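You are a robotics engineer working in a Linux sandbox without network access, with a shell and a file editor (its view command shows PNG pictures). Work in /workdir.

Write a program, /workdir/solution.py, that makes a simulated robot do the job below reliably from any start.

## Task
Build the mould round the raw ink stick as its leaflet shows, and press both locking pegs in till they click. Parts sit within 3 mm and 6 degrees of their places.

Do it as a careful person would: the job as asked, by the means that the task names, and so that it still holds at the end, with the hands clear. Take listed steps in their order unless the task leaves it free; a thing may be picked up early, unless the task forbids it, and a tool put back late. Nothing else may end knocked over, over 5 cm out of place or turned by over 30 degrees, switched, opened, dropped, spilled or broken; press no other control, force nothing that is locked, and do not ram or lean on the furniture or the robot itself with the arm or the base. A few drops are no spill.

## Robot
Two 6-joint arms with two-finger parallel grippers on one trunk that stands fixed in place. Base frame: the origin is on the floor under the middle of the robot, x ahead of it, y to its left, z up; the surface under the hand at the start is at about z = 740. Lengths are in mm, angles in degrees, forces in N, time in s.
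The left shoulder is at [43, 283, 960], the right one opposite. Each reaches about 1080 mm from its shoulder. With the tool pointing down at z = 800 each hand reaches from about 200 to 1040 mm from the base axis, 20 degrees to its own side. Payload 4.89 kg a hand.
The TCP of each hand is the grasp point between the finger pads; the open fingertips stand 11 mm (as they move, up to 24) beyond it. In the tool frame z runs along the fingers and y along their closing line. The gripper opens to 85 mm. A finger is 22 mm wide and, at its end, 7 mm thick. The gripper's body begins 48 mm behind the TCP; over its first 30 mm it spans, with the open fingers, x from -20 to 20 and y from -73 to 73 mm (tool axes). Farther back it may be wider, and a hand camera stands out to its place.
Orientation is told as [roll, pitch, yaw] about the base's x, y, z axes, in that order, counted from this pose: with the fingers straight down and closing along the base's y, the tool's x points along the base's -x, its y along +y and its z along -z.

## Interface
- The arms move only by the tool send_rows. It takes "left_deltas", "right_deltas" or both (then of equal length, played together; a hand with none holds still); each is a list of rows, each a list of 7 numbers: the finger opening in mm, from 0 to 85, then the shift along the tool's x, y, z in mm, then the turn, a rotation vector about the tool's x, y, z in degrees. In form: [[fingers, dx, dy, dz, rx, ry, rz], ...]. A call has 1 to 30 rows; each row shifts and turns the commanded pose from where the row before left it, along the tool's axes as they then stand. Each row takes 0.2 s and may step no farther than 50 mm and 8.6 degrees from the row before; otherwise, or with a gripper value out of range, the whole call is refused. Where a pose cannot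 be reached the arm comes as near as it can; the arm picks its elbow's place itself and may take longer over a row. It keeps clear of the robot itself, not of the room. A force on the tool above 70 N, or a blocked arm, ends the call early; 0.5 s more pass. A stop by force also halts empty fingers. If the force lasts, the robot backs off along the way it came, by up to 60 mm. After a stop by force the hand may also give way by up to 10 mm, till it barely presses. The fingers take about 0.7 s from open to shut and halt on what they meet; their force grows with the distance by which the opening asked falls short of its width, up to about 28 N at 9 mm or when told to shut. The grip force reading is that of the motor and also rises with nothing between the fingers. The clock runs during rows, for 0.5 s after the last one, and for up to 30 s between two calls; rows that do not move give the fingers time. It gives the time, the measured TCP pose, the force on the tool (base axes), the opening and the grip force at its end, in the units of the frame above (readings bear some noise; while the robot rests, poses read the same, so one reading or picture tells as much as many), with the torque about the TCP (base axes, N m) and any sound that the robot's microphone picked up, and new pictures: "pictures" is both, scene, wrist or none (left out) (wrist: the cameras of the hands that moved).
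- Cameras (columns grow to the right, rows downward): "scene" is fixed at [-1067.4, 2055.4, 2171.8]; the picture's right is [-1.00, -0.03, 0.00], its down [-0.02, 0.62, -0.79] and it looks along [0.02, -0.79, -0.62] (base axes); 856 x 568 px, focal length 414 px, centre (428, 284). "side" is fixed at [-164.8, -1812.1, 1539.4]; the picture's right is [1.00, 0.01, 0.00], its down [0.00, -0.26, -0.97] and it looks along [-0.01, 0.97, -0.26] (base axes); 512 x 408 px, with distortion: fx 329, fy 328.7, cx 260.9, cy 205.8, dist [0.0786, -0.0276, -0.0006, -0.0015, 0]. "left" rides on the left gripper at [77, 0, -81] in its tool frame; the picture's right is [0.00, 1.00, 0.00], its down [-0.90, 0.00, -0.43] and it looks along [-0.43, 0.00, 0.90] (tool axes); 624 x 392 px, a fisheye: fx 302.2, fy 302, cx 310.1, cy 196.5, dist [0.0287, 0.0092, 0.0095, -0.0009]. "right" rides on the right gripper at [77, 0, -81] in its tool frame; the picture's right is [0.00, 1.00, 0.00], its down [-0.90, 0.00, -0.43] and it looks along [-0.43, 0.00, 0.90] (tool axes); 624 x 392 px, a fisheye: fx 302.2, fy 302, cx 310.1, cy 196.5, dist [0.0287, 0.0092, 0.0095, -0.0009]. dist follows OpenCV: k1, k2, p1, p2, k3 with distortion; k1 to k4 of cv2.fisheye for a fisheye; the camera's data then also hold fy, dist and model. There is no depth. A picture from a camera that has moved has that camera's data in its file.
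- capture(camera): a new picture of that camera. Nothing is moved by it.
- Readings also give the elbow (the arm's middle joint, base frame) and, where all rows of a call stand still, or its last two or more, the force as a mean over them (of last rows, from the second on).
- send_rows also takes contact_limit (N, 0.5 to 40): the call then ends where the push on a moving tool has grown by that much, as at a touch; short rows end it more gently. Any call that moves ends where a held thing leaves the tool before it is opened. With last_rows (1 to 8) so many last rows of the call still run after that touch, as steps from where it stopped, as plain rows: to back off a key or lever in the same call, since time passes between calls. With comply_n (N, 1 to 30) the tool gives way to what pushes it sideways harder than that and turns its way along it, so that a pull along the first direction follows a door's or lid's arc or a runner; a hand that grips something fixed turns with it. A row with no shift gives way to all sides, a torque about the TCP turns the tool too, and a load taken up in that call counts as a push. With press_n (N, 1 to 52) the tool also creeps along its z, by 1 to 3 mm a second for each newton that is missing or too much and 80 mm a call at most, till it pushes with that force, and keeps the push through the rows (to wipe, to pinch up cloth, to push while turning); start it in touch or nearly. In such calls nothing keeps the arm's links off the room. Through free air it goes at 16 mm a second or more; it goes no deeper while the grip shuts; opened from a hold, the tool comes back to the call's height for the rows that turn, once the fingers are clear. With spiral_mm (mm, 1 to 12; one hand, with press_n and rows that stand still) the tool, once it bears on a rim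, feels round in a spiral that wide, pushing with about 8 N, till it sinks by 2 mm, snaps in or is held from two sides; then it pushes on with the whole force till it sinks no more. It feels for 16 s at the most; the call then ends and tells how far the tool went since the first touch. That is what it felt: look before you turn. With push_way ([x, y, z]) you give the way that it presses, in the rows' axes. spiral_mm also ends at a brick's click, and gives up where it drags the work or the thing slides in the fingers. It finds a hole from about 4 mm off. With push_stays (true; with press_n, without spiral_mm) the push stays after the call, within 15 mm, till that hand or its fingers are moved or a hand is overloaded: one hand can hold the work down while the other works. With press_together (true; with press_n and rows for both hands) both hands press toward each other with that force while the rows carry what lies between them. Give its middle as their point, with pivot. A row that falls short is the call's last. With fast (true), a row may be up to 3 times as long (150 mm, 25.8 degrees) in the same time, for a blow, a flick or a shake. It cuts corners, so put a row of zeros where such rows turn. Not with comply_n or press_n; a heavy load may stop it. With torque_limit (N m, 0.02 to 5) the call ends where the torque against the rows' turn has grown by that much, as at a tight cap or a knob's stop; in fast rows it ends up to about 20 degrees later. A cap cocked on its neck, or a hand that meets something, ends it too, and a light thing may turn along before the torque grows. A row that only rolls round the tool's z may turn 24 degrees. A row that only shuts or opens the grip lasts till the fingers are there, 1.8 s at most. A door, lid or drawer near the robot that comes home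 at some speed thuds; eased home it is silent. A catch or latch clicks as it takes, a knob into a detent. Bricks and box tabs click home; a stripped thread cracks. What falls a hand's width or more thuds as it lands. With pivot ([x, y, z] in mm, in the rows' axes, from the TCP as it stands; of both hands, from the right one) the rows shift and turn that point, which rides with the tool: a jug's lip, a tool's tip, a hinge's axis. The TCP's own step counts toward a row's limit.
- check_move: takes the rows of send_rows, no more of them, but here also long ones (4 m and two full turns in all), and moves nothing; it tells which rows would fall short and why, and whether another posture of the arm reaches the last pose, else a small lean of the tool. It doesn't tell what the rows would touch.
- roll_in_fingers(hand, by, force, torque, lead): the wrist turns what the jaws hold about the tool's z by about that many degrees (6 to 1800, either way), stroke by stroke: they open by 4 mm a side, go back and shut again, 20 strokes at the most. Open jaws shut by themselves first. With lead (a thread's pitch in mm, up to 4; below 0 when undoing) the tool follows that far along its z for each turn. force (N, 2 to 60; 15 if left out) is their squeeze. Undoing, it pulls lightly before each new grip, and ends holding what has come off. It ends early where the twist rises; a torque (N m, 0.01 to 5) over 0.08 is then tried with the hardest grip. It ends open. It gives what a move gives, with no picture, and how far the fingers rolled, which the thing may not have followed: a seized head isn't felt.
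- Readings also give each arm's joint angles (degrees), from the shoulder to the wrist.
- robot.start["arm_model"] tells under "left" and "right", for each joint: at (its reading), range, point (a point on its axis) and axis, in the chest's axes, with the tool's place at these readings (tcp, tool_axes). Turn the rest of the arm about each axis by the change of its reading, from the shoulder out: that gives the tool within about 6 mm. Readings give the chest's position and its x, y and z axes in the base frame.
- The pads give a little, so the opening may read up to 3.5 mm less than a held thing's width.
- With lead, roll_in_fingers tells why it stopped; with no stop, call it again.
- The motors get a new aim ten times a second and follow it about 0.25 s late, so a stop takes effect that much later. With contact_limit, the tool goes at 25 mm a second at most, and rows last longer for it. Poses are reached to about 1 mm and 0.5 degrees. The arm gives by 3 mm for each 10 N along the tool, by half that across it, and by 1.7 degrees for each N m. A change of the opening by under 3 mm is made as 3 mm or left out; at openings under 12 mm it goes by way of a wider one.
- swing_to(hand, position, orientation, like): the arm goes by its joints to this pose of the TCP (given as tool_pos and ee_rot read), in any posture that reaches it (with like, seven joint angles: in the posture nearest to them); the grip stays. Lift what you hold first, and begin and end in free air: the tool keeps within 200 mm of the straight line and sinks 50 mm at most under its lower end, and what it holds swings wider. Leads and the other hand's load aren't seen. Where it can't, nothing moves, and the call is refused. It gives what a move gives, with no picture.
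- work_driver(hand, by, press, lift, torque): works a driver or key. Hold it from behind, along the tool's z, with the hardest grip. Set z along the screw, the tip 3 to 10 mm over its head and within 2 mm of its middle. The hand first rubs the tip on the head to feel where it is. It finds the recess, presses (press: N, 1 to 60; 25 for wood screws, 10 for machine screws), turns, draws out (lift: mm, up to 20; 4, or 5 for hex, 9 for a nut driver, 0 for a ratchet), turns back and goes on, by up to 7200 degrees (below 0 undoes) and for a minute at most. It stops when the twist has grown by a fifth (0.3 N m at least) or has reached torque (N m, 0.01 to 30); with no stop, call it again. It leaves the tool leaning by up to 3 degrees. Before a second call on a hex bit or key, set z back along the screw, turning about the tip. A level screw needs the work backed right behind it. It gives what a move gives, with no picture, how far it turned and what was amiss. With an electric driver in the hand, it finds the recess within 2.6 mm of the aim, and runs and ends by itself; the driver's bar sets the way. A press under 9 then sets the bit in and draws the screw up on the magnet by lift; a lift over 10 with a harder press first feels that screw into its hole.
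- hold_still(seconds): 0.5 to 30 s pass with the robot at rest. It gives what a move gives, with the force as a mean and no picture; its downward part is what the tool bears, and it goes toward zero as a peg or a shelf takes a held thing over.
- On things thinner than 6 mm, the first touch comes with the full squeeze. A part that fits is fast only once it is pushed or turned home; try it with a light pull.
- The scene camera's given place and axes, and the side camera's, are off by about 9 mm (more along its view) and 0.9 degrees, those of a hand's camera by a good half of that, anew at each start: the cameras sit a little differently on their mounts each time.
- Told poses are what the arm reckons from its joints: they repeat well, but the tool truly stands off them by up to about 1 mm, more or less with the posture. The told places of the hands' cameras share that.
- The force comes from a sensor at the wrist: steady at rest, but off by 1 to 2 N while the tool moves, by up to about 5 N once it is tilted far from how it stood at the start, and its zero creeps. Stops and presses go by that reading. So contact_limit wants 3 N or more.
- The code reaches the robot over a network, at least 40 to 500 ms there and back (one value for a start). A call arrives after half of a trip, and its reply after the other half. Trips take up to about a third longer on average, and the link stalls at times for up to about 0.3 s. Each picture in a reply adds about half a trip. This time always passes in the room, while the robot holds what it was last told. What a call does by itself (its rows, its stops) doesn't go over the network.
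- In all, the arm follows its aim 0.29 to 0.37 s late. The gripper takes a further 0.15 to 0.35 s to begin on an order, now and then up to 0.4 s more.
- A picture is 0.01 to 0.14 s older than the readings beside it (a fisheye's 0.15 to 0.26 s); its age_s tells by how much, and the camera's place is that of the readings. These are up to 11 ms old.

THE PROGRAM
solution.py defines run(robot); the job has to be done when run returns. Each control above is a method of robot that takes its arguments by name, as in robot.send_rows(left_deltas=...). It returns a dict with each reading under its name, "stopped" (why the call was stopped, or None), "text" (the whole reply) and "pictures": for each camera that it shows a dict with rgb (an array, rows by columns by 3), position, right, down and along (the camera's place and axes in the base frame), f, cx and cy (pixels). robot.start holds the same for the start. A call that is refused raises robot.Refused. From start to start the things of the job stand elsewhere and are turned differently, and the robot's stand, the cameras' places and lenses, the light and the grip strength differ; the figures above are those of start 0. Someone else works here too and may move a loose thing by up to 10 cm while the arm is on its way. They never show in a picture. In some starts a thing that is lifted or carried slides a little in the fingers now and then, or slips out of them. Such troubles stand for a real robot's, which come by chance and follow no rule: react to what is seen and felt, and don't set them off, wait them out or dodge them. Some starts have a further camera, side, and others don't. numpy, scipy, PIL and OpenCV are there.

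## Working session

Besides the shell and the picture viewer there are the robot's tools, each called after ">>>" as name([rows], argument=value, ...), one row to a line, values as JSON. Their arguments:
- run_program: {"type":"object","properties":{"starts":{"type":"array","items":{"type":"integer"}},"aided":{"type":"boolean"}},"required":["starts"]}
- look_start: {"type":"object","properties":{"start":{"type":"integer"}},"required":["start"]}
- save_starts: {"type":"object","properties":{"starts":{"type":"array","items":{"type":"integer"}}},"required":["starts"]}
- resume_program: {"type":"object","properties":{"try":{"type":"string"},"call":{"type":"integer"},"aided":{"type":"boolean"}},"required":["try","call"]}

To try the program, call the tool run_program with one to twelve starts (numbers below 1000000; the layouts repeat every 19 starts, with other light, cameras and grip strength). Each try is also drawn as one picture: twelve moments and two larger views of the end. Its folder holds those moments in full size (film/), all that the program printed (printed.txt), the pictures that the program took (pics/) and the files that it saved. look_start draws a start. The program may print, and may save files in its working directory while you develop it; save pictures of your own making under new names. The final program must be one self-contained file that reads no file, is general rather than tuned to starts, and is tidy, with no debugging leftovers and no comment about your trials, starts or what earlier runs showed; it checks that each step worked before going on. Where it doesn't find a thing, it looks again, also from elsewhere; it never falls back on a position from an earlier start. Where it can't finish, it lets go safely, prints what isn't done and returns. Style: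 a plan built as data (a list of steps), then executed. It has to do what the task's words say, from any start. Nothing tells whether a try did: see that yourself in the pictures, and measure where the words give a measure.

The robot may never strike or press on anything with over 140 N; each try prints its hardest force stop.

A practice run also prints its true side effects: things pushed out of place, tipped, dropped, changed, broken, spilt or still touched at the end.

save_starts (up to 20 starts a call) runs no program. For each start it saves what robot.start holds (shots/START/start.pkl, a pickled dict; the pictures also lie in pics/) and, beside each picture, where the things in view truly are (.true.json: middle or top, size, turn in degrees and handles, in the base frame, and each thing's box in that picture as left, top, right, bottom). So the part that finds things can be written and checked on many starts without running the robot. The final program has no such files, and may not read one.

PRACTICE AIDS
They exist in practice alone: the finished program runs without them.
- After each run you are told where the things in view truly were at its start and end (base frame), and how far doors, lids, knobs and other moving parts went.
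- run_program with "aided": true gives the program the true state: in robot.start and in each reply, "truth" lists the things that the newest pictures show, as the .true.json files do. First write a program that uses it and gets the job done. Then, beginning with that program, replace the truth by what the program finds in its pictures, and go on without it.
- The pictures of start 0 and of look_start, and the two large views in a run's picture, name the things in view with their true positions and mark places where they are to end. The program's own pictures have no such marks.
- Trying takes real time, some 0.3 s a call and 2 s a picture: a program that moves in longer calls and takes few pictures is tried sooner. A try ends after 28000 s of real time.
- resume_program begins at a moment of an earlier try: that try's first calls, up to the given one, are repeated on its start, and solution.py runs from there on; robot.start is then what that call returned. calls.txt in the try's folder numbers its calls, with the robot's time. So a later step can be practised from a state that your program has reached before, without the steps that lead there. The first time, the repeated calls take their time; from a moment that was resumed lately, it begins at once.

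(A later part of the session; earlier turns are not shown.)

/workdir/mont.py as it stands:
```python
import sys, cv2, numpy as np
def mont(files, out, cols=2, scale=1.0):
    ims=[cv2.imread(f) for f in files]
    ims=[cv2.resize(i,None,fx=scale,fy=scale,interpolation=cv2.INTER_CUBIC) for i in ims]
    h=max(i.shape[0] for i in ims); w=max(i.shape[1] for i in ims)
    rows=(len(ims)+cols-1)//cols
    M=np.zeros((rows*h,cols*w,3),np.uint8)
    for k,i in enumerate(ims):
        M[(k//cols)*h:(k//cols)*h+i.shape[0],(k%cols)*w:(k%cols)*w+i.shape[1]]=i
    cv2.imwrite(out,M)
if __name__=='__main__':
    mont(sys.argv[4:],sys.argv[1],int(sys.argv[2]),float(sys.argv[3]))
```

```bash
cd /workdir; cut -c1-170 runs/004_start0/printed.txt | grep -v '^STOP' | head -105
```

```text
move right [ 570. -400. 1060.] err [-0.1  0.   0.5] [0. 0. 0.] F [0.2, -0.2, -0.1] t 1.7
move left [700.  70. 900.] err [-0.1  0.1 -0.1] [ 0.   0.1 -0.1] F [-0.1, 0.9, -0.4] t 3.9
0 [699.9, 70.1, 899.9] [0.0, 0.1, -0.1] 3.9
still [699.9, 70.3, 900.0] [0.0, 0.1, 0.0] 5.0
still [699.9, 70.3, 900.0] [0.0, 0.1, 0.0] 6.0
still [699.9, 70.3, 900.0] [0.0, 0.1, 0.0] 7.1
dy 0.2 [699.9, 70.3, 900.0] [0.0, 0.1, 0.0] 8.4
dy 0.2 [700.1, 71.1, 900.2] [0.0, 0.1, 0.0] 9.7
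dy 0.2 [700.1, 71.0, 900.1] [0.0, 0.1, 0.0] 10.9
dy 0.5 [700.1, 71.1, 900.1] [0.0, 0.1, 0.0] 12.2
dy 0.5 [699.9, 72.1, 900.1] [0.0, 0.1, 0.0] 13.4
dy -0.5 [699.9, 72.1, 900.0] [0.0, 0.1, 0.0] 14.7
dy -0.5 [700.0, 71.0, 899.8] [0.0, 0.1, 0.0] 16.0
dy 1 [700.1, 72.4, 900.2] [0.0, 0.1, 0.0] 17.2
dy 1 [699.9, 73.1, 900.0] [0.0, 0.1, 0.0] 18.5
dy -1 [699.8, 72.2, 900.1] [0.0, 0.1, 0.0] 19.8
dy -1 [699.9, 71.0, 900.1] [0.0, 0.1, 0.0] 21.0
dy 5 [699.7, 75.9, 900.1] [0.0, 0.1, 0.0] 22.3
dy -5 [699.9, 71.3, 900.2] [0.0, 0.1, 0.0] 23.6
rz 0.3 [699.9, 71.4, 900.3] [0.0, 0.1, 0.0] 24.8
rz 0.3 [699.9, 71.4, 900.3] [0.0, 0.1, -0.5] 26.1
rz -0.3 [699.9, 71.4, 900.3] [0.0, 0.1, -0.5] 27.3
rz -0.3 [700.0, 71.4, 900.3] [0.0, 0.1, 0.0] 28.6
dz 10 [699.9, 71.3, 890.1] [0.0, 0.1, 0.0] 30.3
dz 10 [699.9, 71.3, 879.4] [0.0, 0.1, 0.0] 32.0
dz 10 [700.1, 71.3, 870.0] [0.0, 0.1, 0.0] 33.6
move left [745.  70. 890.] err [-0.6  0.4 -0.1] [0.  0.1 0. ] F [-0.2, 0.2, -0.5] t 35.1
move left [720.  70. 850.] err [ 0.6  0.1 -0.1] [ 0.  -0.4  0. ] F [0.6, 0.4, -0.1] t 36.8
move left [720. 120. 850.] err [ 0.3 -0.6 -0.3] [ 0.   0.1 -0.1] F [0.3, 0.0, -0.4] t 38.5
move left [720.  20. 850.] err [0.1 0.3 0.3] [ 0.   0.1 -0.1] F [0.4, 0.3, -1.1] t 40.3
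move left [750.  90. 860.] err [-0.5 -0.2 -0.2] [-0.21  0.07  0.1 ] F [0.3, -0.4, -0.4] t 42.7
move left [750.  70. 900.] err [-0.3  0.   0.6] [ 0.2 -0.1  0.1] F [0.7, 0.5, -0.5] t 45.1
move left [750.  70. 850.] err [ 0.2  0.  -0.8] [ 0.1 -0.1  0.1] F [0.4, 0.4, 0.6] t 46.6
move left [750.  30. 845.] err [ 0.1 -0.2 -0.1] [-0.2 -0.   0.1] F [0.3, 0.2, -0.2] t 48.2
move left [720.  60. 870.] err [ 0.2 -0.1  0.2] [-0.2 -0.   0.1] F [0.3, -0.1, -0.6] t 49.8
move left [750.  70. 880.] err [-0.1  0.1  0. ] [ 0.17  0.1  -0.1 ] F [0.0, 0.4, -0.3] t 51.8
move left [750.  50. 880.] err [-0.3  0.4  0.3] [ 0.21 -0.07 -0.2 ] F [0.4, 0.2, -0.3] t 54.9
move left [750.  50. 860.] err [-0.4  0.3 -0.2] [-0.21  0.07  0.2 ] F [0.5, 0.4, 0.1] t 58.5
move left [750.  70. 900.] err [ 0.1 -0.1  0. ] [ 0.   0.  -0.1] F [-0.2, 0.2, -0.8] t 60.9
move left [750.  70. 850.] err [0.1 0.  0.3] [ 0.   0.  -0.1] F [-0.2, 0.3, 0.1] t 62.5
move left [750. 110. 845.] err [-0.4 -0.3 -0.1] [ 0.   0.  -0.1] F [0.4, 0.0, 0.3] t 64.0
move left [780.  80. 870.] err [0.4 0.4 0.4] [ 0.   0.  -0.1] F [-0.1, 0.7, -0.1] t 65.6
move left [750.  70. 880.] err [ 0.2 -0.7 -0.4] [-0.05 -0.09  0.5 ] F [0.5, 0.5, -0.5] t 67.6
move left [700.  70. 900.] err [0.  0.1 0.5] [ 0.2  0.1 -0.2] F [0.4, 0.4, -0.6] t 71.8
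move left [720.  70. 900.] err [0.1 0.  0.5] [ 0.18  0.1  -0.22] F [0.0, 1.1, -0.1] t 73.6
move left [704.  70. 815.] err [-0.6  0.6 -0.1] [-0.27 -0.3   0.37] F [0.0, 0.9, 0.1] t 75.4
move left [720.  70. 900.] err [ 0.4 -0.5  0.2] [ 0.18  0.2  -0.22] F [0.0, 0.9, -0.6] t 77.2
move left [720.  70. 900.] err [ 0.3 -0.6 -0.6] [0.08 0.   0.26] F [-0.3, 1.9, 0.2] t 78.6
move left [690.  70. 800.] err [0.1 0.4 0.3] [ 0.08  0.1  -0.14] F [0.1, 1.7, 0.4] t 80.3
move left [720.  70. 900.] err [0.3 0.1 0.1] [-0.38 -0.   -0.12] F [-0.2, 1.9, -0.1] t 82.1
move left [720.  70. 900.] err [ 0.1  0.1 -0.1] [0. 0. 0.] F [0.3, 0.2, -0.3] t 84.7
move left [770.  70. 900.] err [-0.3  0.2 -0.4] [0. 0. 0.] F [-0.1, -0.3, 0.3] t 86.2
move left [720.  70. 900.] err [ 0.3 -0.2  0.5] [ 0.  -0.1  0. ] F [0.6, -0.4, 0.3] t 87.8
move left [720.  70. 900.] err [-0.1 -0.5  0.3] [ 0.2  -0.09  0.05] F [-1.3, 1.0, 0.4] t 91.5
move left [750.  20. 850.] err [0.  0.2 0.3] [-0.1   0.17  0.1 ] F [-0.5, 0.5, 0.4] t 92.9
move left [720.  70. 900.] err [0.1 0.2 0. ] [ 0.2  -0.09  0.05] F [-0.6, 0.1, 0.6] t 94.5
move left [720.  70. 900.] err [ 0.7  1.5 -0.1] [-3.9000e-01  3.0000e-02 -1.1315e+02] F [-0.6, -0.2, 0.1] t 97.0
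move left [750. 120. 850.] err [-28.5 -47.5  50.2] [  -0.77   -0.5  -113.15] F [-0.6, -0.5, -0.1] t 97.8
move left [720.  70. 900.] err [ 1.4  3.6 -0.1] [  -1.07   -0.98 -112.7 ] F [-0.3, -0.1, 0.0] t 98.8
move left [650. 320. 900.] err [-1.5 -0.2  0.6] [0.1 0.1 0.2] F [0.5, 0.0, -0.5] t 103.9
move left [650. 320. 790.] err [ 0.2 -1.  -0.4] [0.1 0.1 0.2] F [0.7, 0.4, -0.1] t 105.6
grip left 85 85.1 0.2
move left [650. 320. 772.] err [0.2 0.2 0. ] [ 0.1 -0.  -0.3] F [0.1, 0.8, -0.3] t 108.2
85 [650.2, 320.2, 750.6] [0.7, 0.3, 0.5] 85.1
time: 113.6
left_tool_pos: [650.2, 320.2, 750.6]
left_ee_rot: [0.0, 0.0, -0.3]
left_wrist_force: [0.7, 0.3, 0.5]
left_wrist_torque: [-0.03, 0.1, 0.02]
left_opening: 85.1
left_grasp_force: 0.1
left_joint angles: [-3.3, 35.6, 0.0, 107.4, 142.9, 90.0, -3.6]
left_elbow: [306.9, 426.8, 1305.9]
right_tool_pos: [569.8, -400.1, 1060.5]
right_ee_rot: [0.0, 0.0, 0.0]
right_wrist_force: [0.2, -0.4, 0.0]
right_wrist_torque: [0.05, 0.02, 0.01]
right_opening: 85.1
right_grasp_force: 0.1
right_joint angles: [-13.0, 1.2, 0.0, 100.9, 102.1, 90.0, -13.0]
right_elbow: [70.1, -414.8, 1385.0]
left joints allow a turn about the tool's z of: [170.0, -170.0]
chest position: [0.2, 0.0, 960.0]
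chest axes: [[1.0, 0.0, 0.0], [0.0, 1.0, 0.0], [0.0, 0.0, 1.0]]
stopped in row 24 (left hand): the force on the tool changed by as much as was asked; the commanded pose now lies on the row's line, as far along as the tool got
move left [650. 320. 790.] err [-0.1 -0.1  0.3] [0.1 0.  0.2] F [0.3, 0.6, -0.2] t 114.9
grip left 60 60.4 0.1
move left [650. 320. 772.] err [ 0.  -0.1 -0.5] [0.1 0.1 0.2] F [-0.3, 0.5, -0.4] t 118.1
60 [649.9, 319.9, 758.7] [-0.3, 0.8, 1.1] 60.4
move left [650. 320. 790.] err [ 0.1  0.5 -0.2] [-0.4 -0.1 -0.3] F [0.3, 0.5, -0.5] t 123.1
grip left 45 45.2 0.2
move left [650. 320. 772.] err [-0.1  0.2 -0.5] [ 0.1 -0.1  0.2] F [0.5, 1.0, 0.6] t 126.1
45 [649.8, 320.1, 761.4] [0.2, 1.3, 0.8] 45.2
move left [650. 320. 790.] err [-0.1  0.2  0.2] [ 0.1 -0.1 -0.3] F [0.2, 1.1, -0.5] t 130.7
grip left 36 36.5 0.0
move left [650. 320. 772.] err [ 0.1  0.1 -0.6] [ 0.1 -0.1  0.2] F [-0.1, 0.7, 0.5] t 133.8
36 [650.3, 319.9, 762.5] [0.1, 1.2, 0.3] 36.5
move left [650. 320. 790.] err [-0.5 -0.3  0.5] [ 0.1 -0.1  0.2] F [0.0, 1.1, -0.4] t 137.8
grip left 30 30.4 0.0
move left [650. 320. 772.] err [-0.2 -0.3 -0.5] [-0.4  0.1  0.1] F [-0.5, 1.2, -0.1] t 140.8
30 [649.9, 319.6, 763.3] [0.6, 0.4, 0.6] 30.4
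move left [650. 320. 790.] err [0.1 0.2 0.2] [ 0.1  0.1 -0.4] F [0.2, 0.4, -0.7] t 144.8
grip left 24 24.3 0.0
move left [650. 320. 772.] err [ 0.2  0.2 -0.5] [0.1 0.1 0.1] F [0.4, 0.5, -0.1] t 148.0
24 [650.1, 320.1, 763.8] [0.6, 0.5, 0.2] 24.3
```

```bash
cd /workdir; python3 mont.py view/a.png 3 1 runs/004_start0/cal0{0,4,5,6,7,9}.png runs/004_start0/cal{13,16,19}.png runs/004_start0/fing{36,24,00}.png
```

```text
(no output)
```

View /workdir/view/a.png

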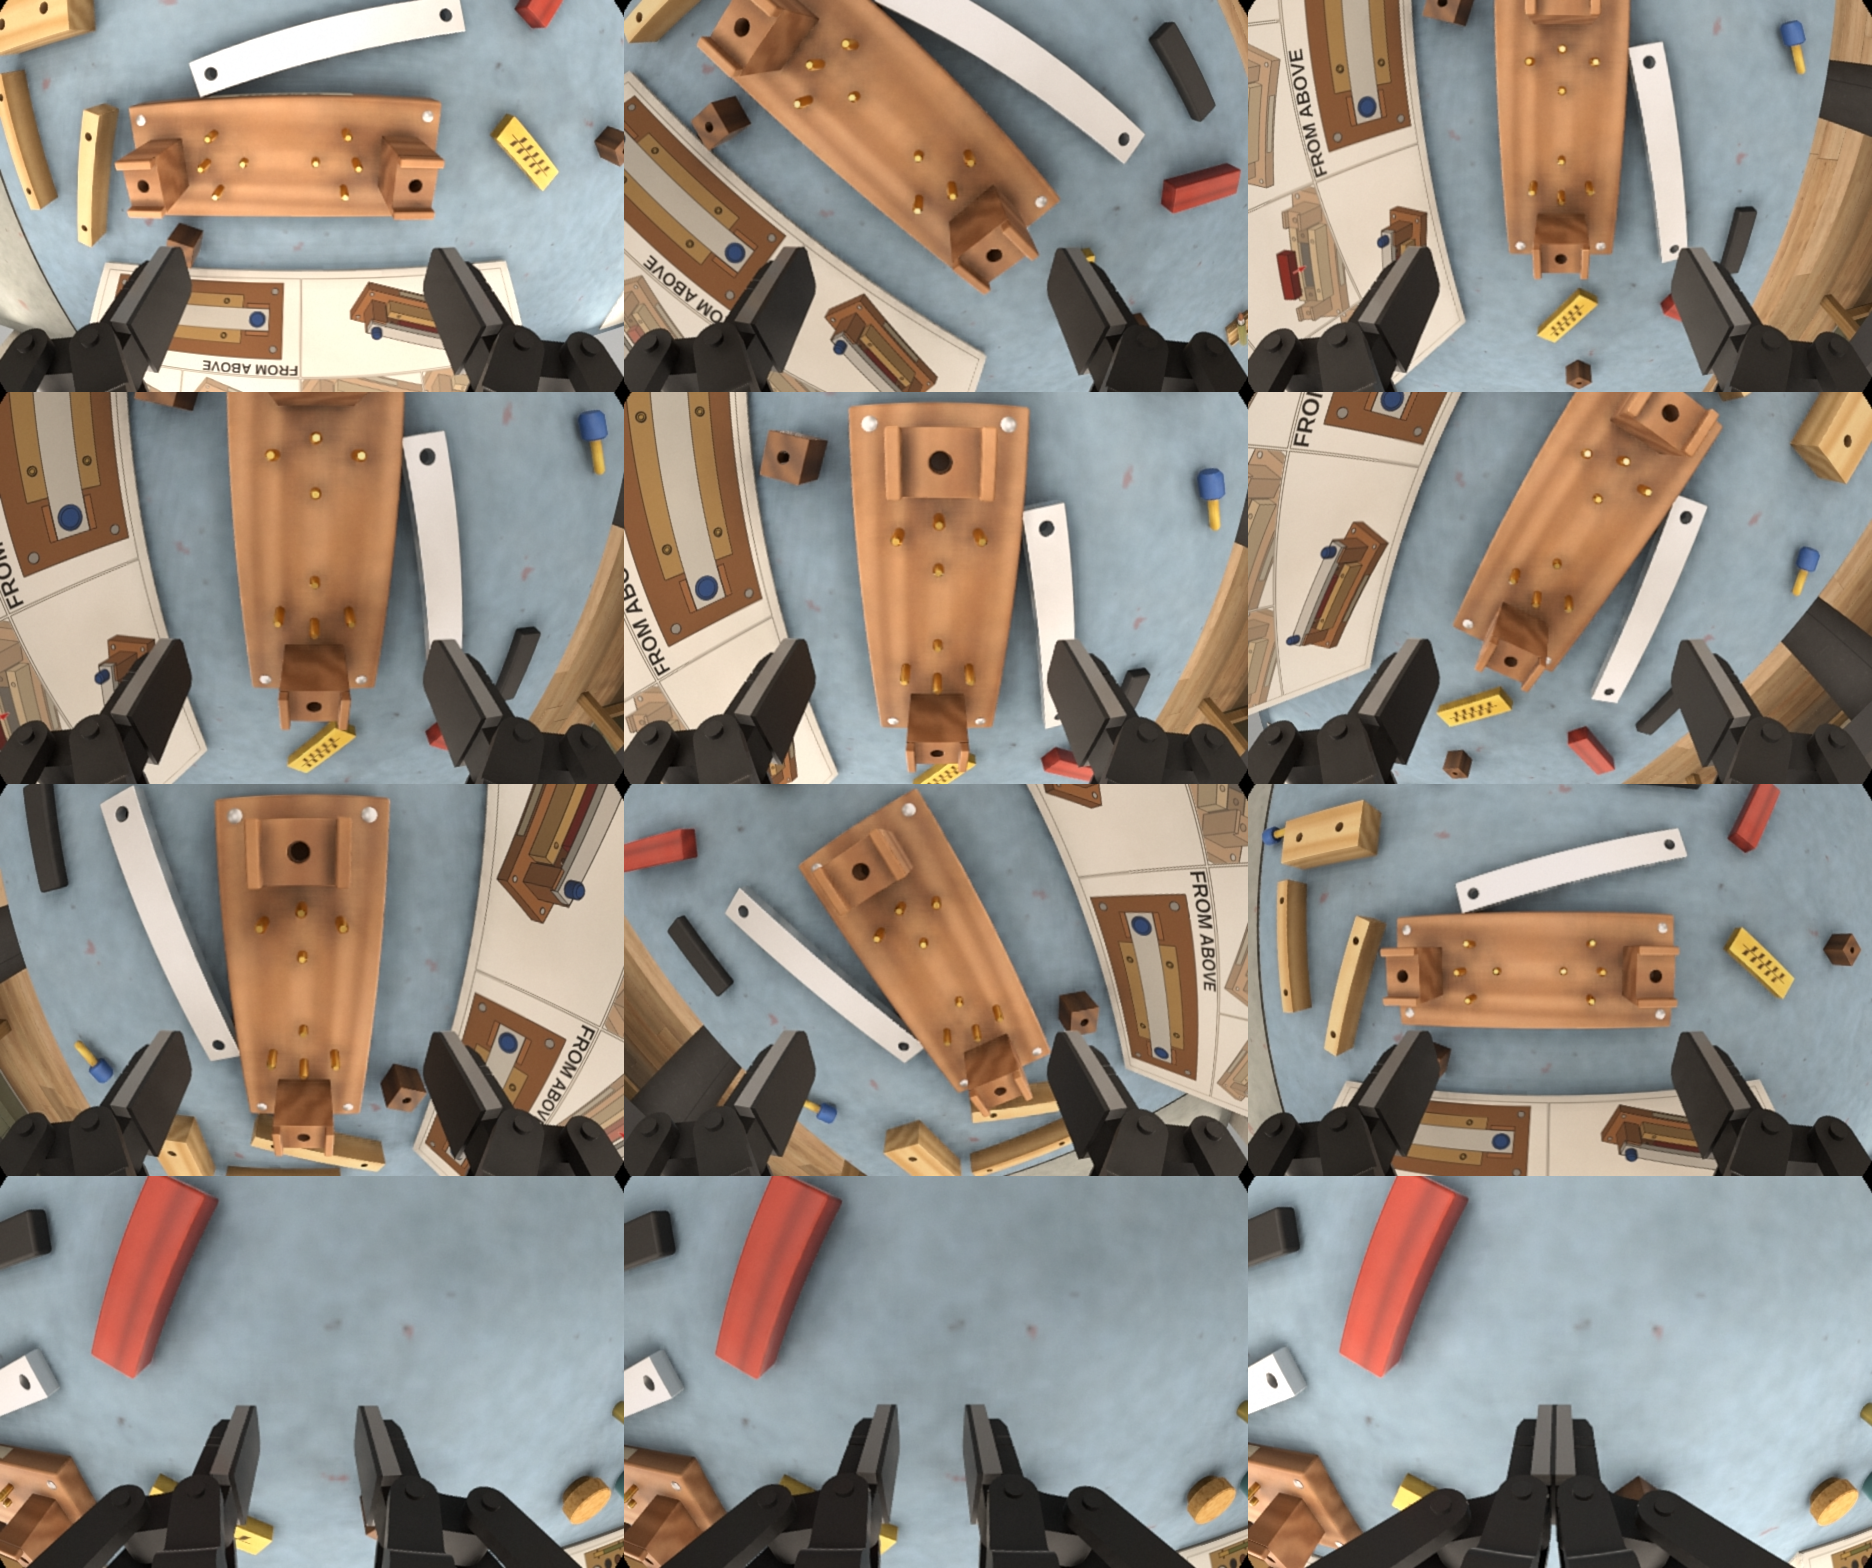

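```bash
cd /workdir; cat > dev/cam0.py <<'E'
import numpy as np, cv2, pickle
from scipy.spatial.transform import Rotation as Rot
from scipy.optimize import least_squares
R0=np.diag([-1.,1.,-1.])
def rot(rpy): return Rot.from_euler('xyz',rpy,degrees=True).as_matrix()@R0
class Cam:
    def __init__(s,pic,c=np.zeros(6)):
        s.pic=pic; s.k=np.array(pic['dist']); s.f=np.array([pic['f'],pic['fy']]); s.c=np.array([pic['cx'],pic['cy']])
        R=np.column_stack([pic['right'],pic['down'],pic['along']]); u,_,v=np.linalg.svd(R); R=u@v
        s.p=np.array(pic['position'])+R@c[:3]; s.R=R@Rot.from_rotvec(c[3:],degrees=True).as_matrix()
    def proj(s,P):
        Q=(np.asarray(P,float)-s.p)@s.R
        r=np.hypot(Q[...,0],Q[...,1])+1e-9; t=np.arctan2(r,Q[...,2]); t2=t*t; k=s.k
        d=t*(1+t2*(k[0]+t2*(k[1]+t2*(k[2]+t2*k[3]))))
        return Q[...,:2]*(d/r)[...,None]*s.f+s.c
    def ray(s,uv):
        m=(np.asarray(uv,float)-s.c)/s.f; d=np.hypot(m[...,0],m[...,1])+1e-9; t=d.copy(); k=s.k
        for i in range(8):
            t2=t*t; t=d/(1+t2*(k[0]+t2*(k[1]+t2*(k[2]+t2*k[3]))))
        v=np.concatenate([m*(np.sin(t)/d)[...,None],np.cos(t)[...,None]],-1)
        return v@s.R.T
    def onz(s,uv,z):
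        v=s.ray(uv); return s.p+v*((z-s.p[2])/v[...,2])[...,None]
def load(f): return pickle.load(open(f,'rb'))
E
cat > dev/ba0.py <<'E'
import sys; sys.path.insert(0,'dev')
from cam0 import *
D='runs/004_start0/'
# h-,h+ holes ; screws s(x sign,y sign); die pin tips d-, d+
obs={0:{'h-':(143,186),'h+':(415,186),'s--':(141,121),'s-+':(427,117),'d-':(243,163),'d+':(316,162)},
4:{'h-':(742-624,27),'h+':(994-624,255),'s-+':(1041-624,201),'d-':(854-624,97),'d+':(919-624,156)},
5:{'h+':(1560-1248,259),'s++':(1520-1248,247),'s-+':(1600-1248,246),'d-':(1562-1248,91),'d+':(1561-1248,160)},
7:{'h-':(940-624,461-392),'h+':(937-624,754-392),'s+-':(869-624,424-392),'s--':(1008-624,424-392),'s++':(893-624,722-392),'s-+':(978-624,722-392)},
13:{'h+':(298,852-784),'h-':(304,1137-784),'s-+':(234,816-784),'s++':(369,815-784),'s--':(262,1107-784),'s+-':(347,1107-784)},
19:{'h-':(1402-1248,976-784),'h+':(1655-1248,976-784),'s--':(1406-1248,930-784),'s-+':(1662-1248,928-784),'s+-':(1409-1248,1014-784),'s++':(1660-1248,1014-784),'d-':(1496-1248,971-784),'d+':(1563-1248,971-784)}}
pics={k:load(D+f'cal{k:02d}.pkl')[0] for k in obs}
names=sorted({n for o in obs.values() for n in o})
X0=[]
for n in names:
    k=[k for k in obs if n in obs[k]][0]; X0.append(Cam(pics[k]).onz(obs[k][n],800 if n[0]=='h' else 760))
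def res(x):
    X=dict(zip(names,x[6:].reshape(-1,3))); r=[]
    for k,o in obs.items():
        c=Cam(pics[k],x[:6])
        for n,uv in o.items(): r+=list(c.proj(X[n])-uv)
    return np.r_[r,x[:3]/10,x[3:6]/1]
s=least_squares(res,np.r_[np.zeros(6),np.ravel(X0)])
print(np.round(s.x[:6],2),np.std(s.fun))
for n,X in zip(names,s.x[6:].reshape(-1,3)): print(n,np.round(X,1))
for k in (0,5,13,19):
    pic,_,last=load(D+f'cal{k:02d}.pkl'); c=Cam(pic); R=rot(last['left_ee_rot']); print(np.round(R.T@(c.p-last['left_tool_pos']),2), np.round(R.T@c.R,4).tolist())
E
python3 dev/ba0.py
```

```text
[ 0.74  4.63 15.25 -0.17  0.16 -0.13] 0.42379891906773526
d+ [747.1  75.6 761.8]
d- [746.8  25.3 764.4]
h+ [747.  133.2 803. ]
h- [747.4 -33.2 801.9]
s++ [780.9 152.3 761.6]
s+- [781.5 -51.8 760.6]
s-+ [713.1 152.3 760.9]
s-- [713.3 -52.1 760.3]
[ 76.54   0.2  -81.57] [[-0.0009, -0.9022, -0.4313], [1.0, -0.0006, -0.0007], [0.0004, -0.4313, 0.9022]]
[ 76.62  -0.41 -81.67] [[-0.001, -0.903, -0.4296], [1.0, -0.001, -0.0002], [-0.0002, -0.4296, 0.903]]
[ 77.     0.17 -81.6 ] [[0.0001, -0.9025, -0.4307], [1.0, -0.0002, 0.0007], [-0.0007, -0.4307, 0.9025]]
[ 76.92   0.   -81.82] [[-0.001, -0.9022, -0.4314], [1.0, -0.0012, 0.0002], [-0.0007, -0.4314, 0.9022]]
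```

```bash
cd /workdir; python3 - <<'E'
import cv2,numpy as np
def crop(f,x,y,w,h,s): return cv2.resize(cv2.imread(f)[y:y+h,x:x+w],None,fx=s,fy=s,interpolation=cv2.INTER_CUBIC)
D='runs/004_start0/'
a=crop(D+'cal07.png',215,0,200,200,4.5); b=crop(D+'cal20.png',215,60,200,200,4.5)
c=crop(D+'cal18.png',40,140,200,200,4.5); d=crop(D+'cal17.png',370,130,200,200,4.5)
cv2.imwrite('view/a.png',np.vstack([np.hstack([a,b]),np.hstack([c,d])]))
E
```

```text
(no output)
```

View /workdir/view/a.png

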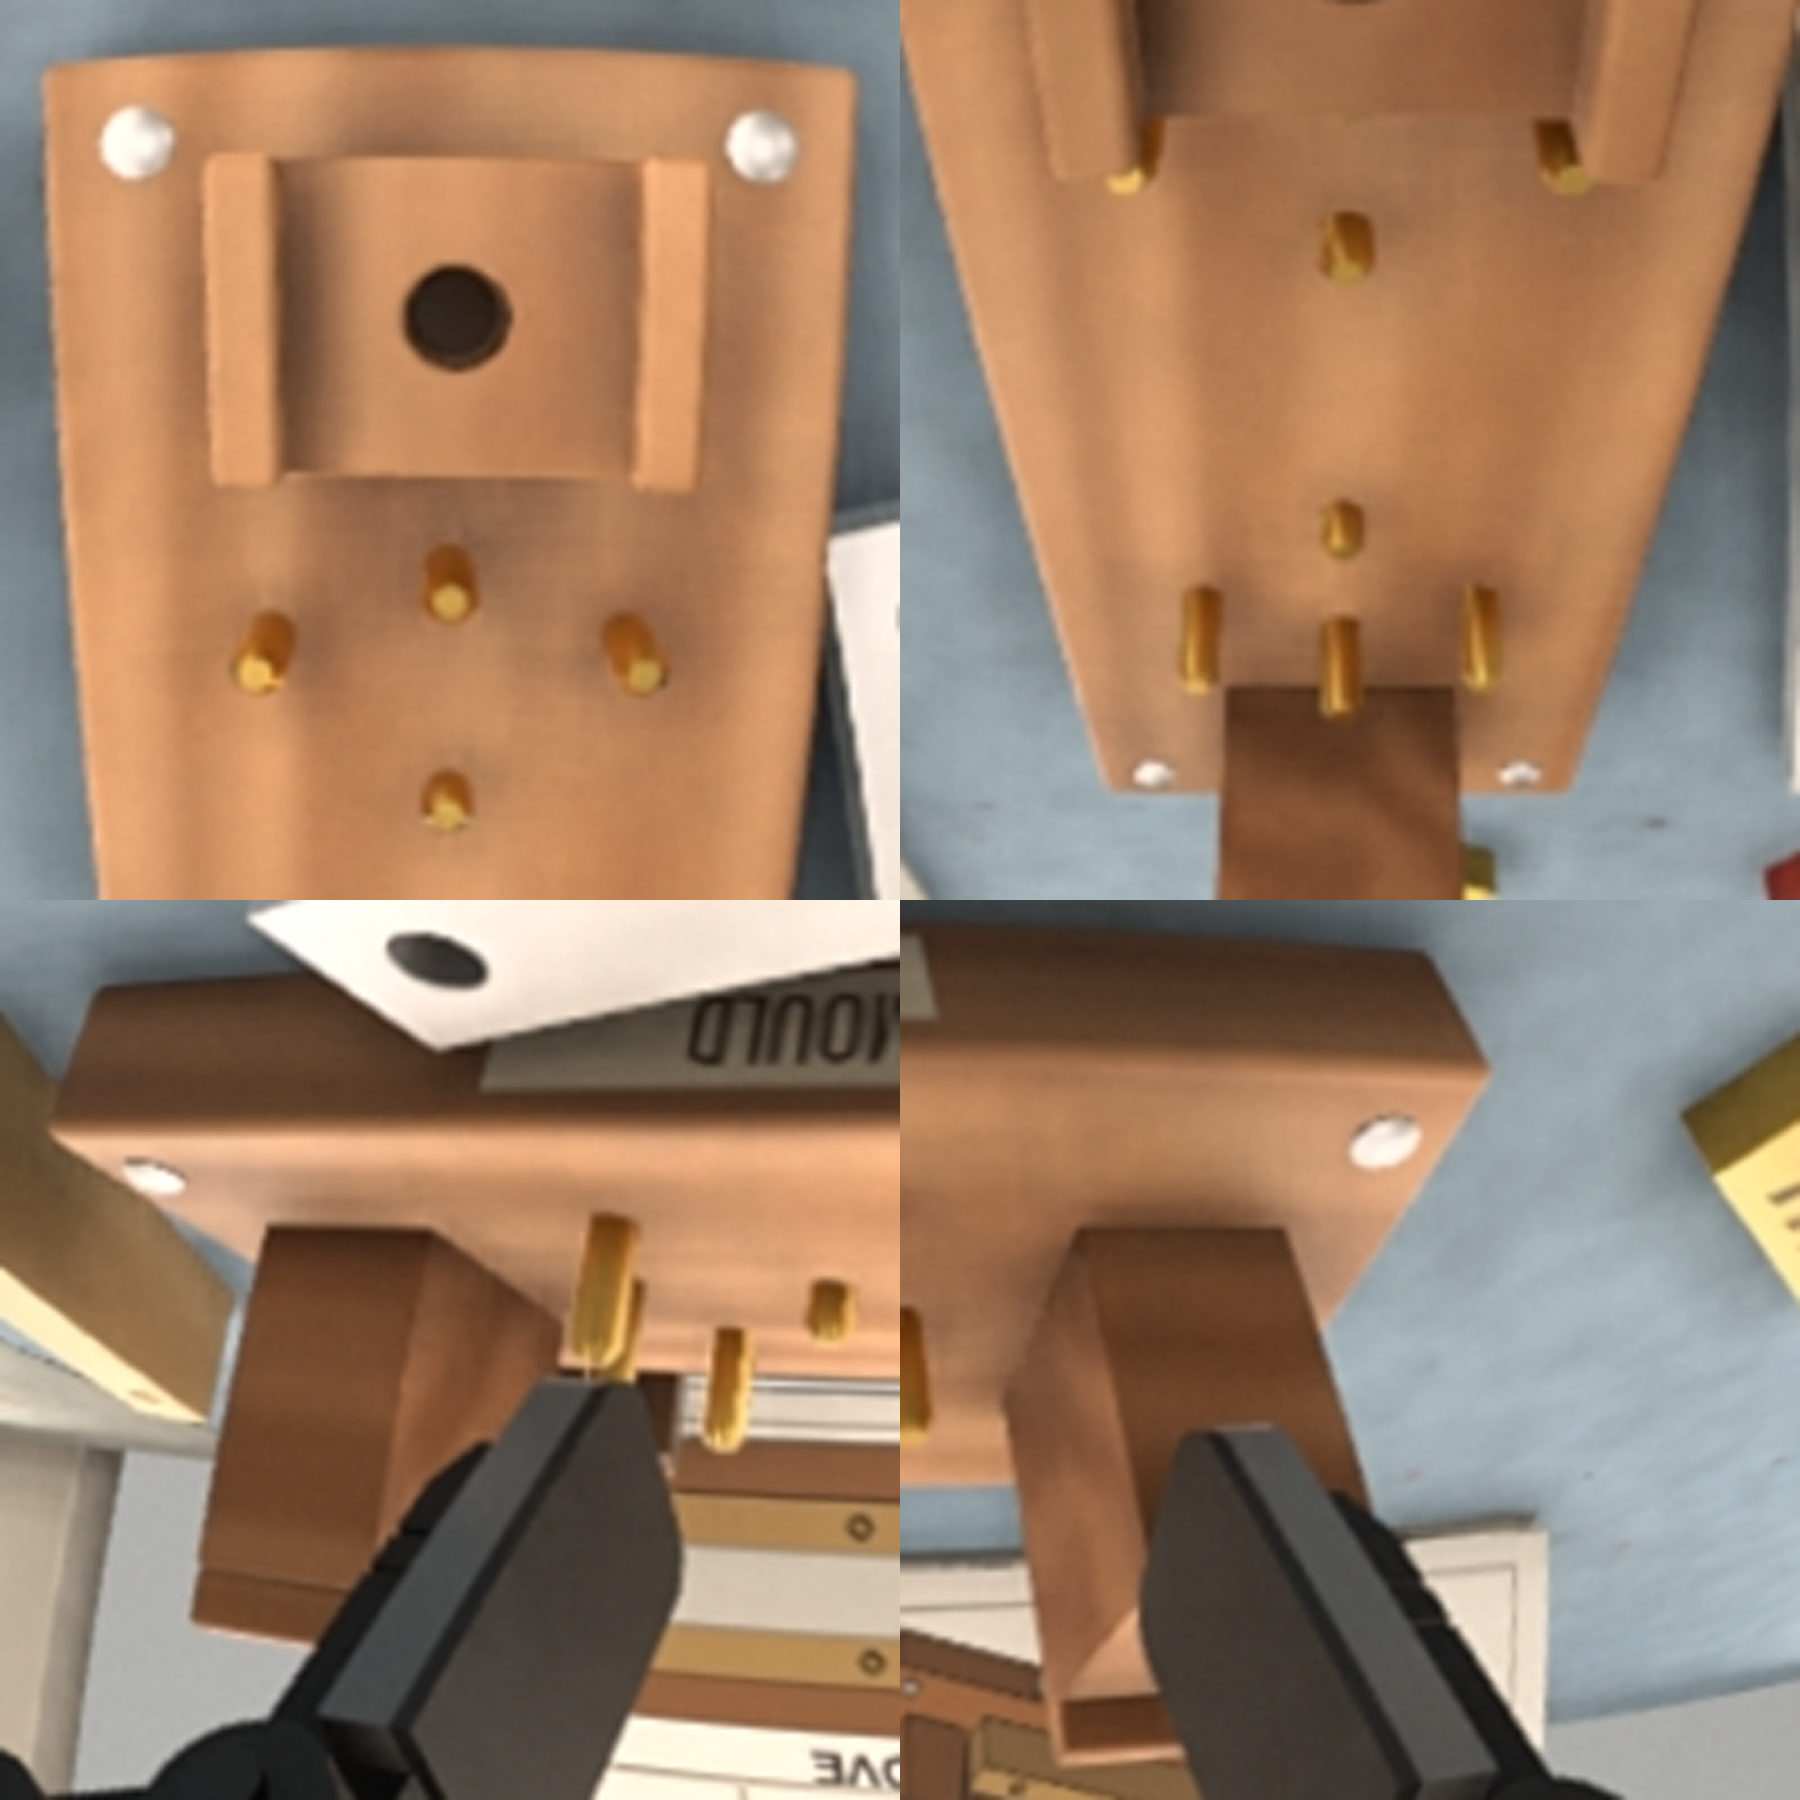

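```bash
cd /workdir; cat > dev/edge0.py <<'E'
from cam0 import *
from scipy.ndimage import map_coordinates
def box_edges(c,h,n=None,step=3.,skip_bottom=False):
    out=[]
    for a in range(3):
        b,d=[(1,2),(0,2),(0,1)][a]
        m=n[a] if n else max(2,int(2*h[a]/step))
        t=(np.arange(m)+.5)/m*2-1
        t=t*(1-1.0/max(h[a],2))
        for sb in(-1,1):
            for sd in(-1,1):
                if skip_bottom and d==2 and sd<0: continue
                P=np.zeros((m,12)); P[:,a]=t*h[a]; P[:,b]=sb*h[b]; P[:,d]=sd*h[d]; P[:,:3]+=c
                P[:,3+a]=1; P[:,6+b]=sb; P[:,9+d]=sd; out.append(P)
    return np.vstack(out)
def ring(c,r,m=16):
    a=np.arange(m)*2*np.pi/m; P=np.zeros((m,12)); P[:,0]=r*np.cos(a); P[:,1]=r*np.sin(a); P[:,:3]+=c
    P[:,3]=-np.sin(a); P[:,4]=np.cos(a); P[:,8]=1; P[:,11]=1
    return P
def hidden(P,eye,solids):
    hid=np.zeros(len(P),bool); d=eye-P; L=np.linalg.norm(d,axis=1); d=d/L[:,None]+1e-12
    for c,h in solids:
        t1=(c-h-P)/d; t2=(c+h-P)/d
        lo=np.minimum(t1,t2).max(1); hi=np.maximum(t1,t2).min(1)
        hid|=(hi>np.maximum(lo,0)+0.6)
    return hid
def feat(rgb): 
    return cv2.GaussianBlur(rgb.astype(np.float32),(0,0),0.6)
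def search(F,uv,nrm,reach):
    s=np.arange(-reach-1,reach+1.01,0.5); tan=nrm[:,::-1]*[1,-1]
    acc=0
    for o in(-1,0,1):
        g=(uv+o*tan)[:,None,:]+s[None,:,None]*nrm[:,None,:]
        acc=acc+cv2.remap(F,g[...,0].astype(np.float32),g[...,1].astype(np.float32),cv2.INTER_CUBIC,borderMode=cv2.BORDER_REPLICATE)/3
    G=np.linalg.norm(acc[:,2:]-acc[:,:-2],axis=2); s=s[1:-1]
    W=G[:,1:-1]*np.exp(-0.5*(s[1:-1]/reach)**2)*((G[:,1:-1]>=G[:,2:])&(G[:,1:-1]>=G[:,:-2]))
    j=W.argmax(1)+1; i=np.arange(len(uv)); a,b,c=G[i,j-1],G[i,j],G[i,j+1]
    off=s[j]+0.5*np.clip(0.5*(a-c)/(a-2*b+c-1e-6),-1,1)
    return off,b*(W.max(1)>0)
def finger_mask(rgb):
    m=(rgb.max(2)<70).astype(np.uint8); m[:235]=0
    M=np.zeros(m.shape,np.uint8)
    cv2.fillPoly(M,[np.array([(150,240),(200,240),(200,392),(0,392),(0,330),(60,320)]),np.array([(470,240),(415,240),(415,392),(624,392),(624,330),(560,320)])],1)
    return M>0
def match(cam,F,E,solids,R,p,reach,mask):
    eye=R.T@(cam.p-p); v=eye-E[:,:3]; v/=np.linalg.norm(v,axis=1)[:,None]
    f1=(v*E[:,6:9]).sum(1); f2=(v*E[:,9:12]).sum(1)
    ok=(np.maximum(f1,f2)>0.05)&~hidden(E[:,:3],eye,solids)&(np.minimum(abs(f1),abs(f2))>0.04)
    uv=cam.proj(E[:,:3]@R.T+p); t=cam.proj((E[:,:3]+.1*E[:,3:6])@R.T+p)-uv; t/=np.linalg.norm(t,axis=1)[:,None]+1e-9
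    n=t[:,::-1]*[1,-1]
    ok&=(uv[:,0]>6)&(uv[:,0]<617)&(uv[:,1]>6)&(uv[:,1]<385)
    idx=np.nonzero(ok)[0]; idx=idx[~mask[uv[idx,1].astype(int),uv[idx,0].astype(int)]]
    off,g=search(F,uv[idx],n[idx],reach); k=g>8
    idx=idx[k]
    return idx,uv[idx]+off[k,None]*n[idx],n[idx],g[k]
def draw(rgb,cam,P,s=3,col=(0,255,0),im=None):
    if im is None: im=cv2.resize(rgb[:,:,::-1],None,fx=s,fy=s,interpolation=cv2.INTER_CUBIC)
    for u in cam.proj(P): 
        if np.all(np.abs(u)<2000): cv2.circle(im,tuple(int(round(x*16)) for x in (u+.5)*s-.5),16,col,-1,cv2.LINE_AA,4)
    return im
E
cat > dev/fitbase.py <<'E'
import sys; sys.path.insert(0,'dev')
from edge0 import *
D='runs/004_start0/'
dims=dict(L=110,W=42,pc=83,pl=13,pw=19,pz=42,lw=13.7,lz=48,hr=4.3,hc=83,sx=102,sy=34,sr=3.5,sz=0.6,H=20)
keys=list(dims)
def model(d):
    d=dict(zip(keys,d)); g=type('o',(),d)
    E=[box_edges(np.array([0,0,-g.H/2]),np.array([g.L,g.W,g.H/2]),n=(50,20,5))]
    S=[(np.array([0,0,-g.H/2]),np.array([g.L,g.W,g.H/2]))]
    for s in(-1,1):
        c,h=np.array([s*g.pc,0,g.pz/2]),np.array([g.pl,g.pw,g.pz/2]); S.append((c,h)); e=box_edges(c,h,n=(8,12,12))
        e=e[~((e[:,2]>g.pz-.01)&(abs(e[:,1])>12.5))] if 0 else e
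        E.append(e)
        for t in(-1,1):
            c,h=np.array([s*g.pc,t*(g.lw+g.pw)/2,(g.pz+g.lz)/2]),np.array([g.pl,(g.pw-g.lw)/2,(g.lz-g.pz)/2]); S.append((c,h)); E.append(box_edges(c,h,n=(8,2,2),skip_bottom=True))
            E.append(ring([s*g.sx,t*g.sy,g.sz],g.sr))
        E.append(ring([s*g.hc,0,g.pz],g.hr,24))
    return np.vstack(E),S
ks=list(range(21))
pics=[load(D+f'cal{k:02d}.pkl')[0] for k in ks]; F=[feat(p['rgb']) for p in pics]; M=finger_mask(pics[0]['rgb'])
x=np.r_[0.74,4.63,15.25,-0.17,0.16,-0.13, 747,50,760.5,0,0,90, list(dims.values()), np.zeros(3*len(ks))]
nd=len(keys)
def unpack(x): return x[:6],Rot.from_euler('xyz',x[9:12],degrees=True).as_matrix(),x[6:9],x[12:12+nd],x[12+nd:].reshape(-1,3)
for reach in (5,4,3,2,1.5,1.5):
    c,R,p,d,e=unpack(x); E,S=model(d)
    ms=[match(Cam(pics[i],c),F[i],E,S,R,p+e[i],reach,M) for i in range(len(ks))]
    def res(x):
        c,R,p,d,e=unpack(x); E,S=model(d); r=[]
        for i,(idx,uv,n,g) in enumerate(ms):
            r.append(((Cam(pics[i],c).proj(E[idx,:3]@R.T+p+e[i])-uv)*n).sum(1)*np.minimum(1,g/30))
        return np.r_[np.concatenate(r),e.ravel()*2]
    s=least_squares(res,x,loss='soft_l1',f_scale=0.3,max_nfev=12); x=s.x
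    print(reach,len(s.fun),np.median(abs(s.fun)).round(3),x[:12].round(2))
c,R,p,d,e=unpack(x); print(dict(zip(keys,d.round(2).tolist()))); print(e.round(2).tolist())
np.save('dev/fitbase.npy',x)
E,S=model(d)
ims=[]
for i in (1,7,18,20):
    cam=Cam(pics[i],c); P=E[ms[i][0],:3]
    pins=[]
    for s in(-1,1):
        for (a,b,h) in((25,0,6),(52.5,0,16),(45,20.5,16),(45,-20.5,16)):
            pins+= [ring([s*a,b,0],2.5,8)[:,:3],ring([s*a,b,h],1.7,8)[:,:3]]
    im=draw(pics[i]['rgb'],cam,P@R.T+p+e[i],s=3); draw(None,cam,np.vstack(pins)@R.T+p+e[i],s=3,col=(255,0,0),im=im)
    ims.append(im[:1000,450:1450])
cv2.imwrite('view/a.png',np.vstack([np.hstack(ims[:2]),np.hstack(ims[2:])]))
E
time python3 dev/fitbase.py
```

```text
5 7726 0.24 [ 1.4700e+00  3.7600e+00  1.5760e+01 -5.0000e-01 -9.0000e-02 -7.0000e-02
  7.4730e+02  5.0220e+01  7.5974e+02 -4.0000e-02 -0.0000e+00  8.9920e+01]
4 7888 0.22 [ 1.4800e+00  3.8400e+00  1.5660e+01 -4.8000e-01 -9.0000e-02 -8.0000e-02
  7.4728e+02  5.0220e+01  7.5940e+02 -0.0000e+00 -1.0000e-02  8.9950e+01]
3 7871 0.215 [ 1.4800e+00  3.8800e+00  1.5660e+01 -4.7000e-01 -9.0000e-02 -8.0000e-02
  7.4728e+02  5.0220e+01  7.5938e+02 -1.0000e-02 -1.0000e-02  8.9950e+01]
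2 7747 0.202 [ 1.4800e+00  3.9200e+00  1.5640e+01 -4.6000e-01 -9.0000e-02 -8.0000e-02
  7.4727e+02  5.0220e+01  7.5942e+02 -1.0000e-02 -1.0000e-02  8.9950e+01]
1.5 7682 0.2 [ 1.4900e+00  3.9400e+00  1.5640e+01 -4.6000e-01 -9.0000e-02 -8.0000e-02
  7.4727e+02  5.0220e+01  7.5943e+02 -1.0000e-02 -1.0000e-02  8.9940e+01]
1.5 7678 0.199 [ 1.4900e+00  3.9300e+00  1.5650e+01 -4.6000e-01 -9.0000e-02 -8.0000e-02
  7.4727e+02  5.0220e+01  7.5943e+02 -1.0000e-02 -1.0000e-02  8.9950e+01]
{'L': 111.8, 'W': 44.69, 'pc': 83.2, 'pl': 12.83, 'pw': 18.67, 'pz': 43.1, 'lw': 13.86, 'lz': 49.95, 'hr': 4.2, 'hc': 83.17, 'sx': 102.23, 'sy': 34.02, 'sr': 3.79, 'sz': 0.98, 'H': 16.82}
[[0.0, -0.1, -0.13], [-0.23, 0.22, -0.1], [-0.23, -0.07, -0.24], [-0.08, -0.19, 0.34], [0.07, 0.21, -0.24], [0.07, -0.07, -0.05], [0.02, -0.12, 0.01], [-0.07, 0.17, 0.26], [-0.01, -0.14, -0.11], [-0.22, 0.35, -0.18], [0.03, -0.02, 0.04], [-0.0, 0.06, 0.02], [0.13, -0.03, 0.1], [-0.02, -0.05, 0.04], [0.06, 0.21, 0.21], [0.93, 0.23, 0.01], [-0.03, -0.18, -0.04], [0.06, 0.09, 0.24], [-0.21, -0.32, 0.63], [0.13, -0.2, -0.01], [0.07, 0.23, -0.33]]
real	0m8.449s
user	0m13.228s
sys	0m0.176s
```

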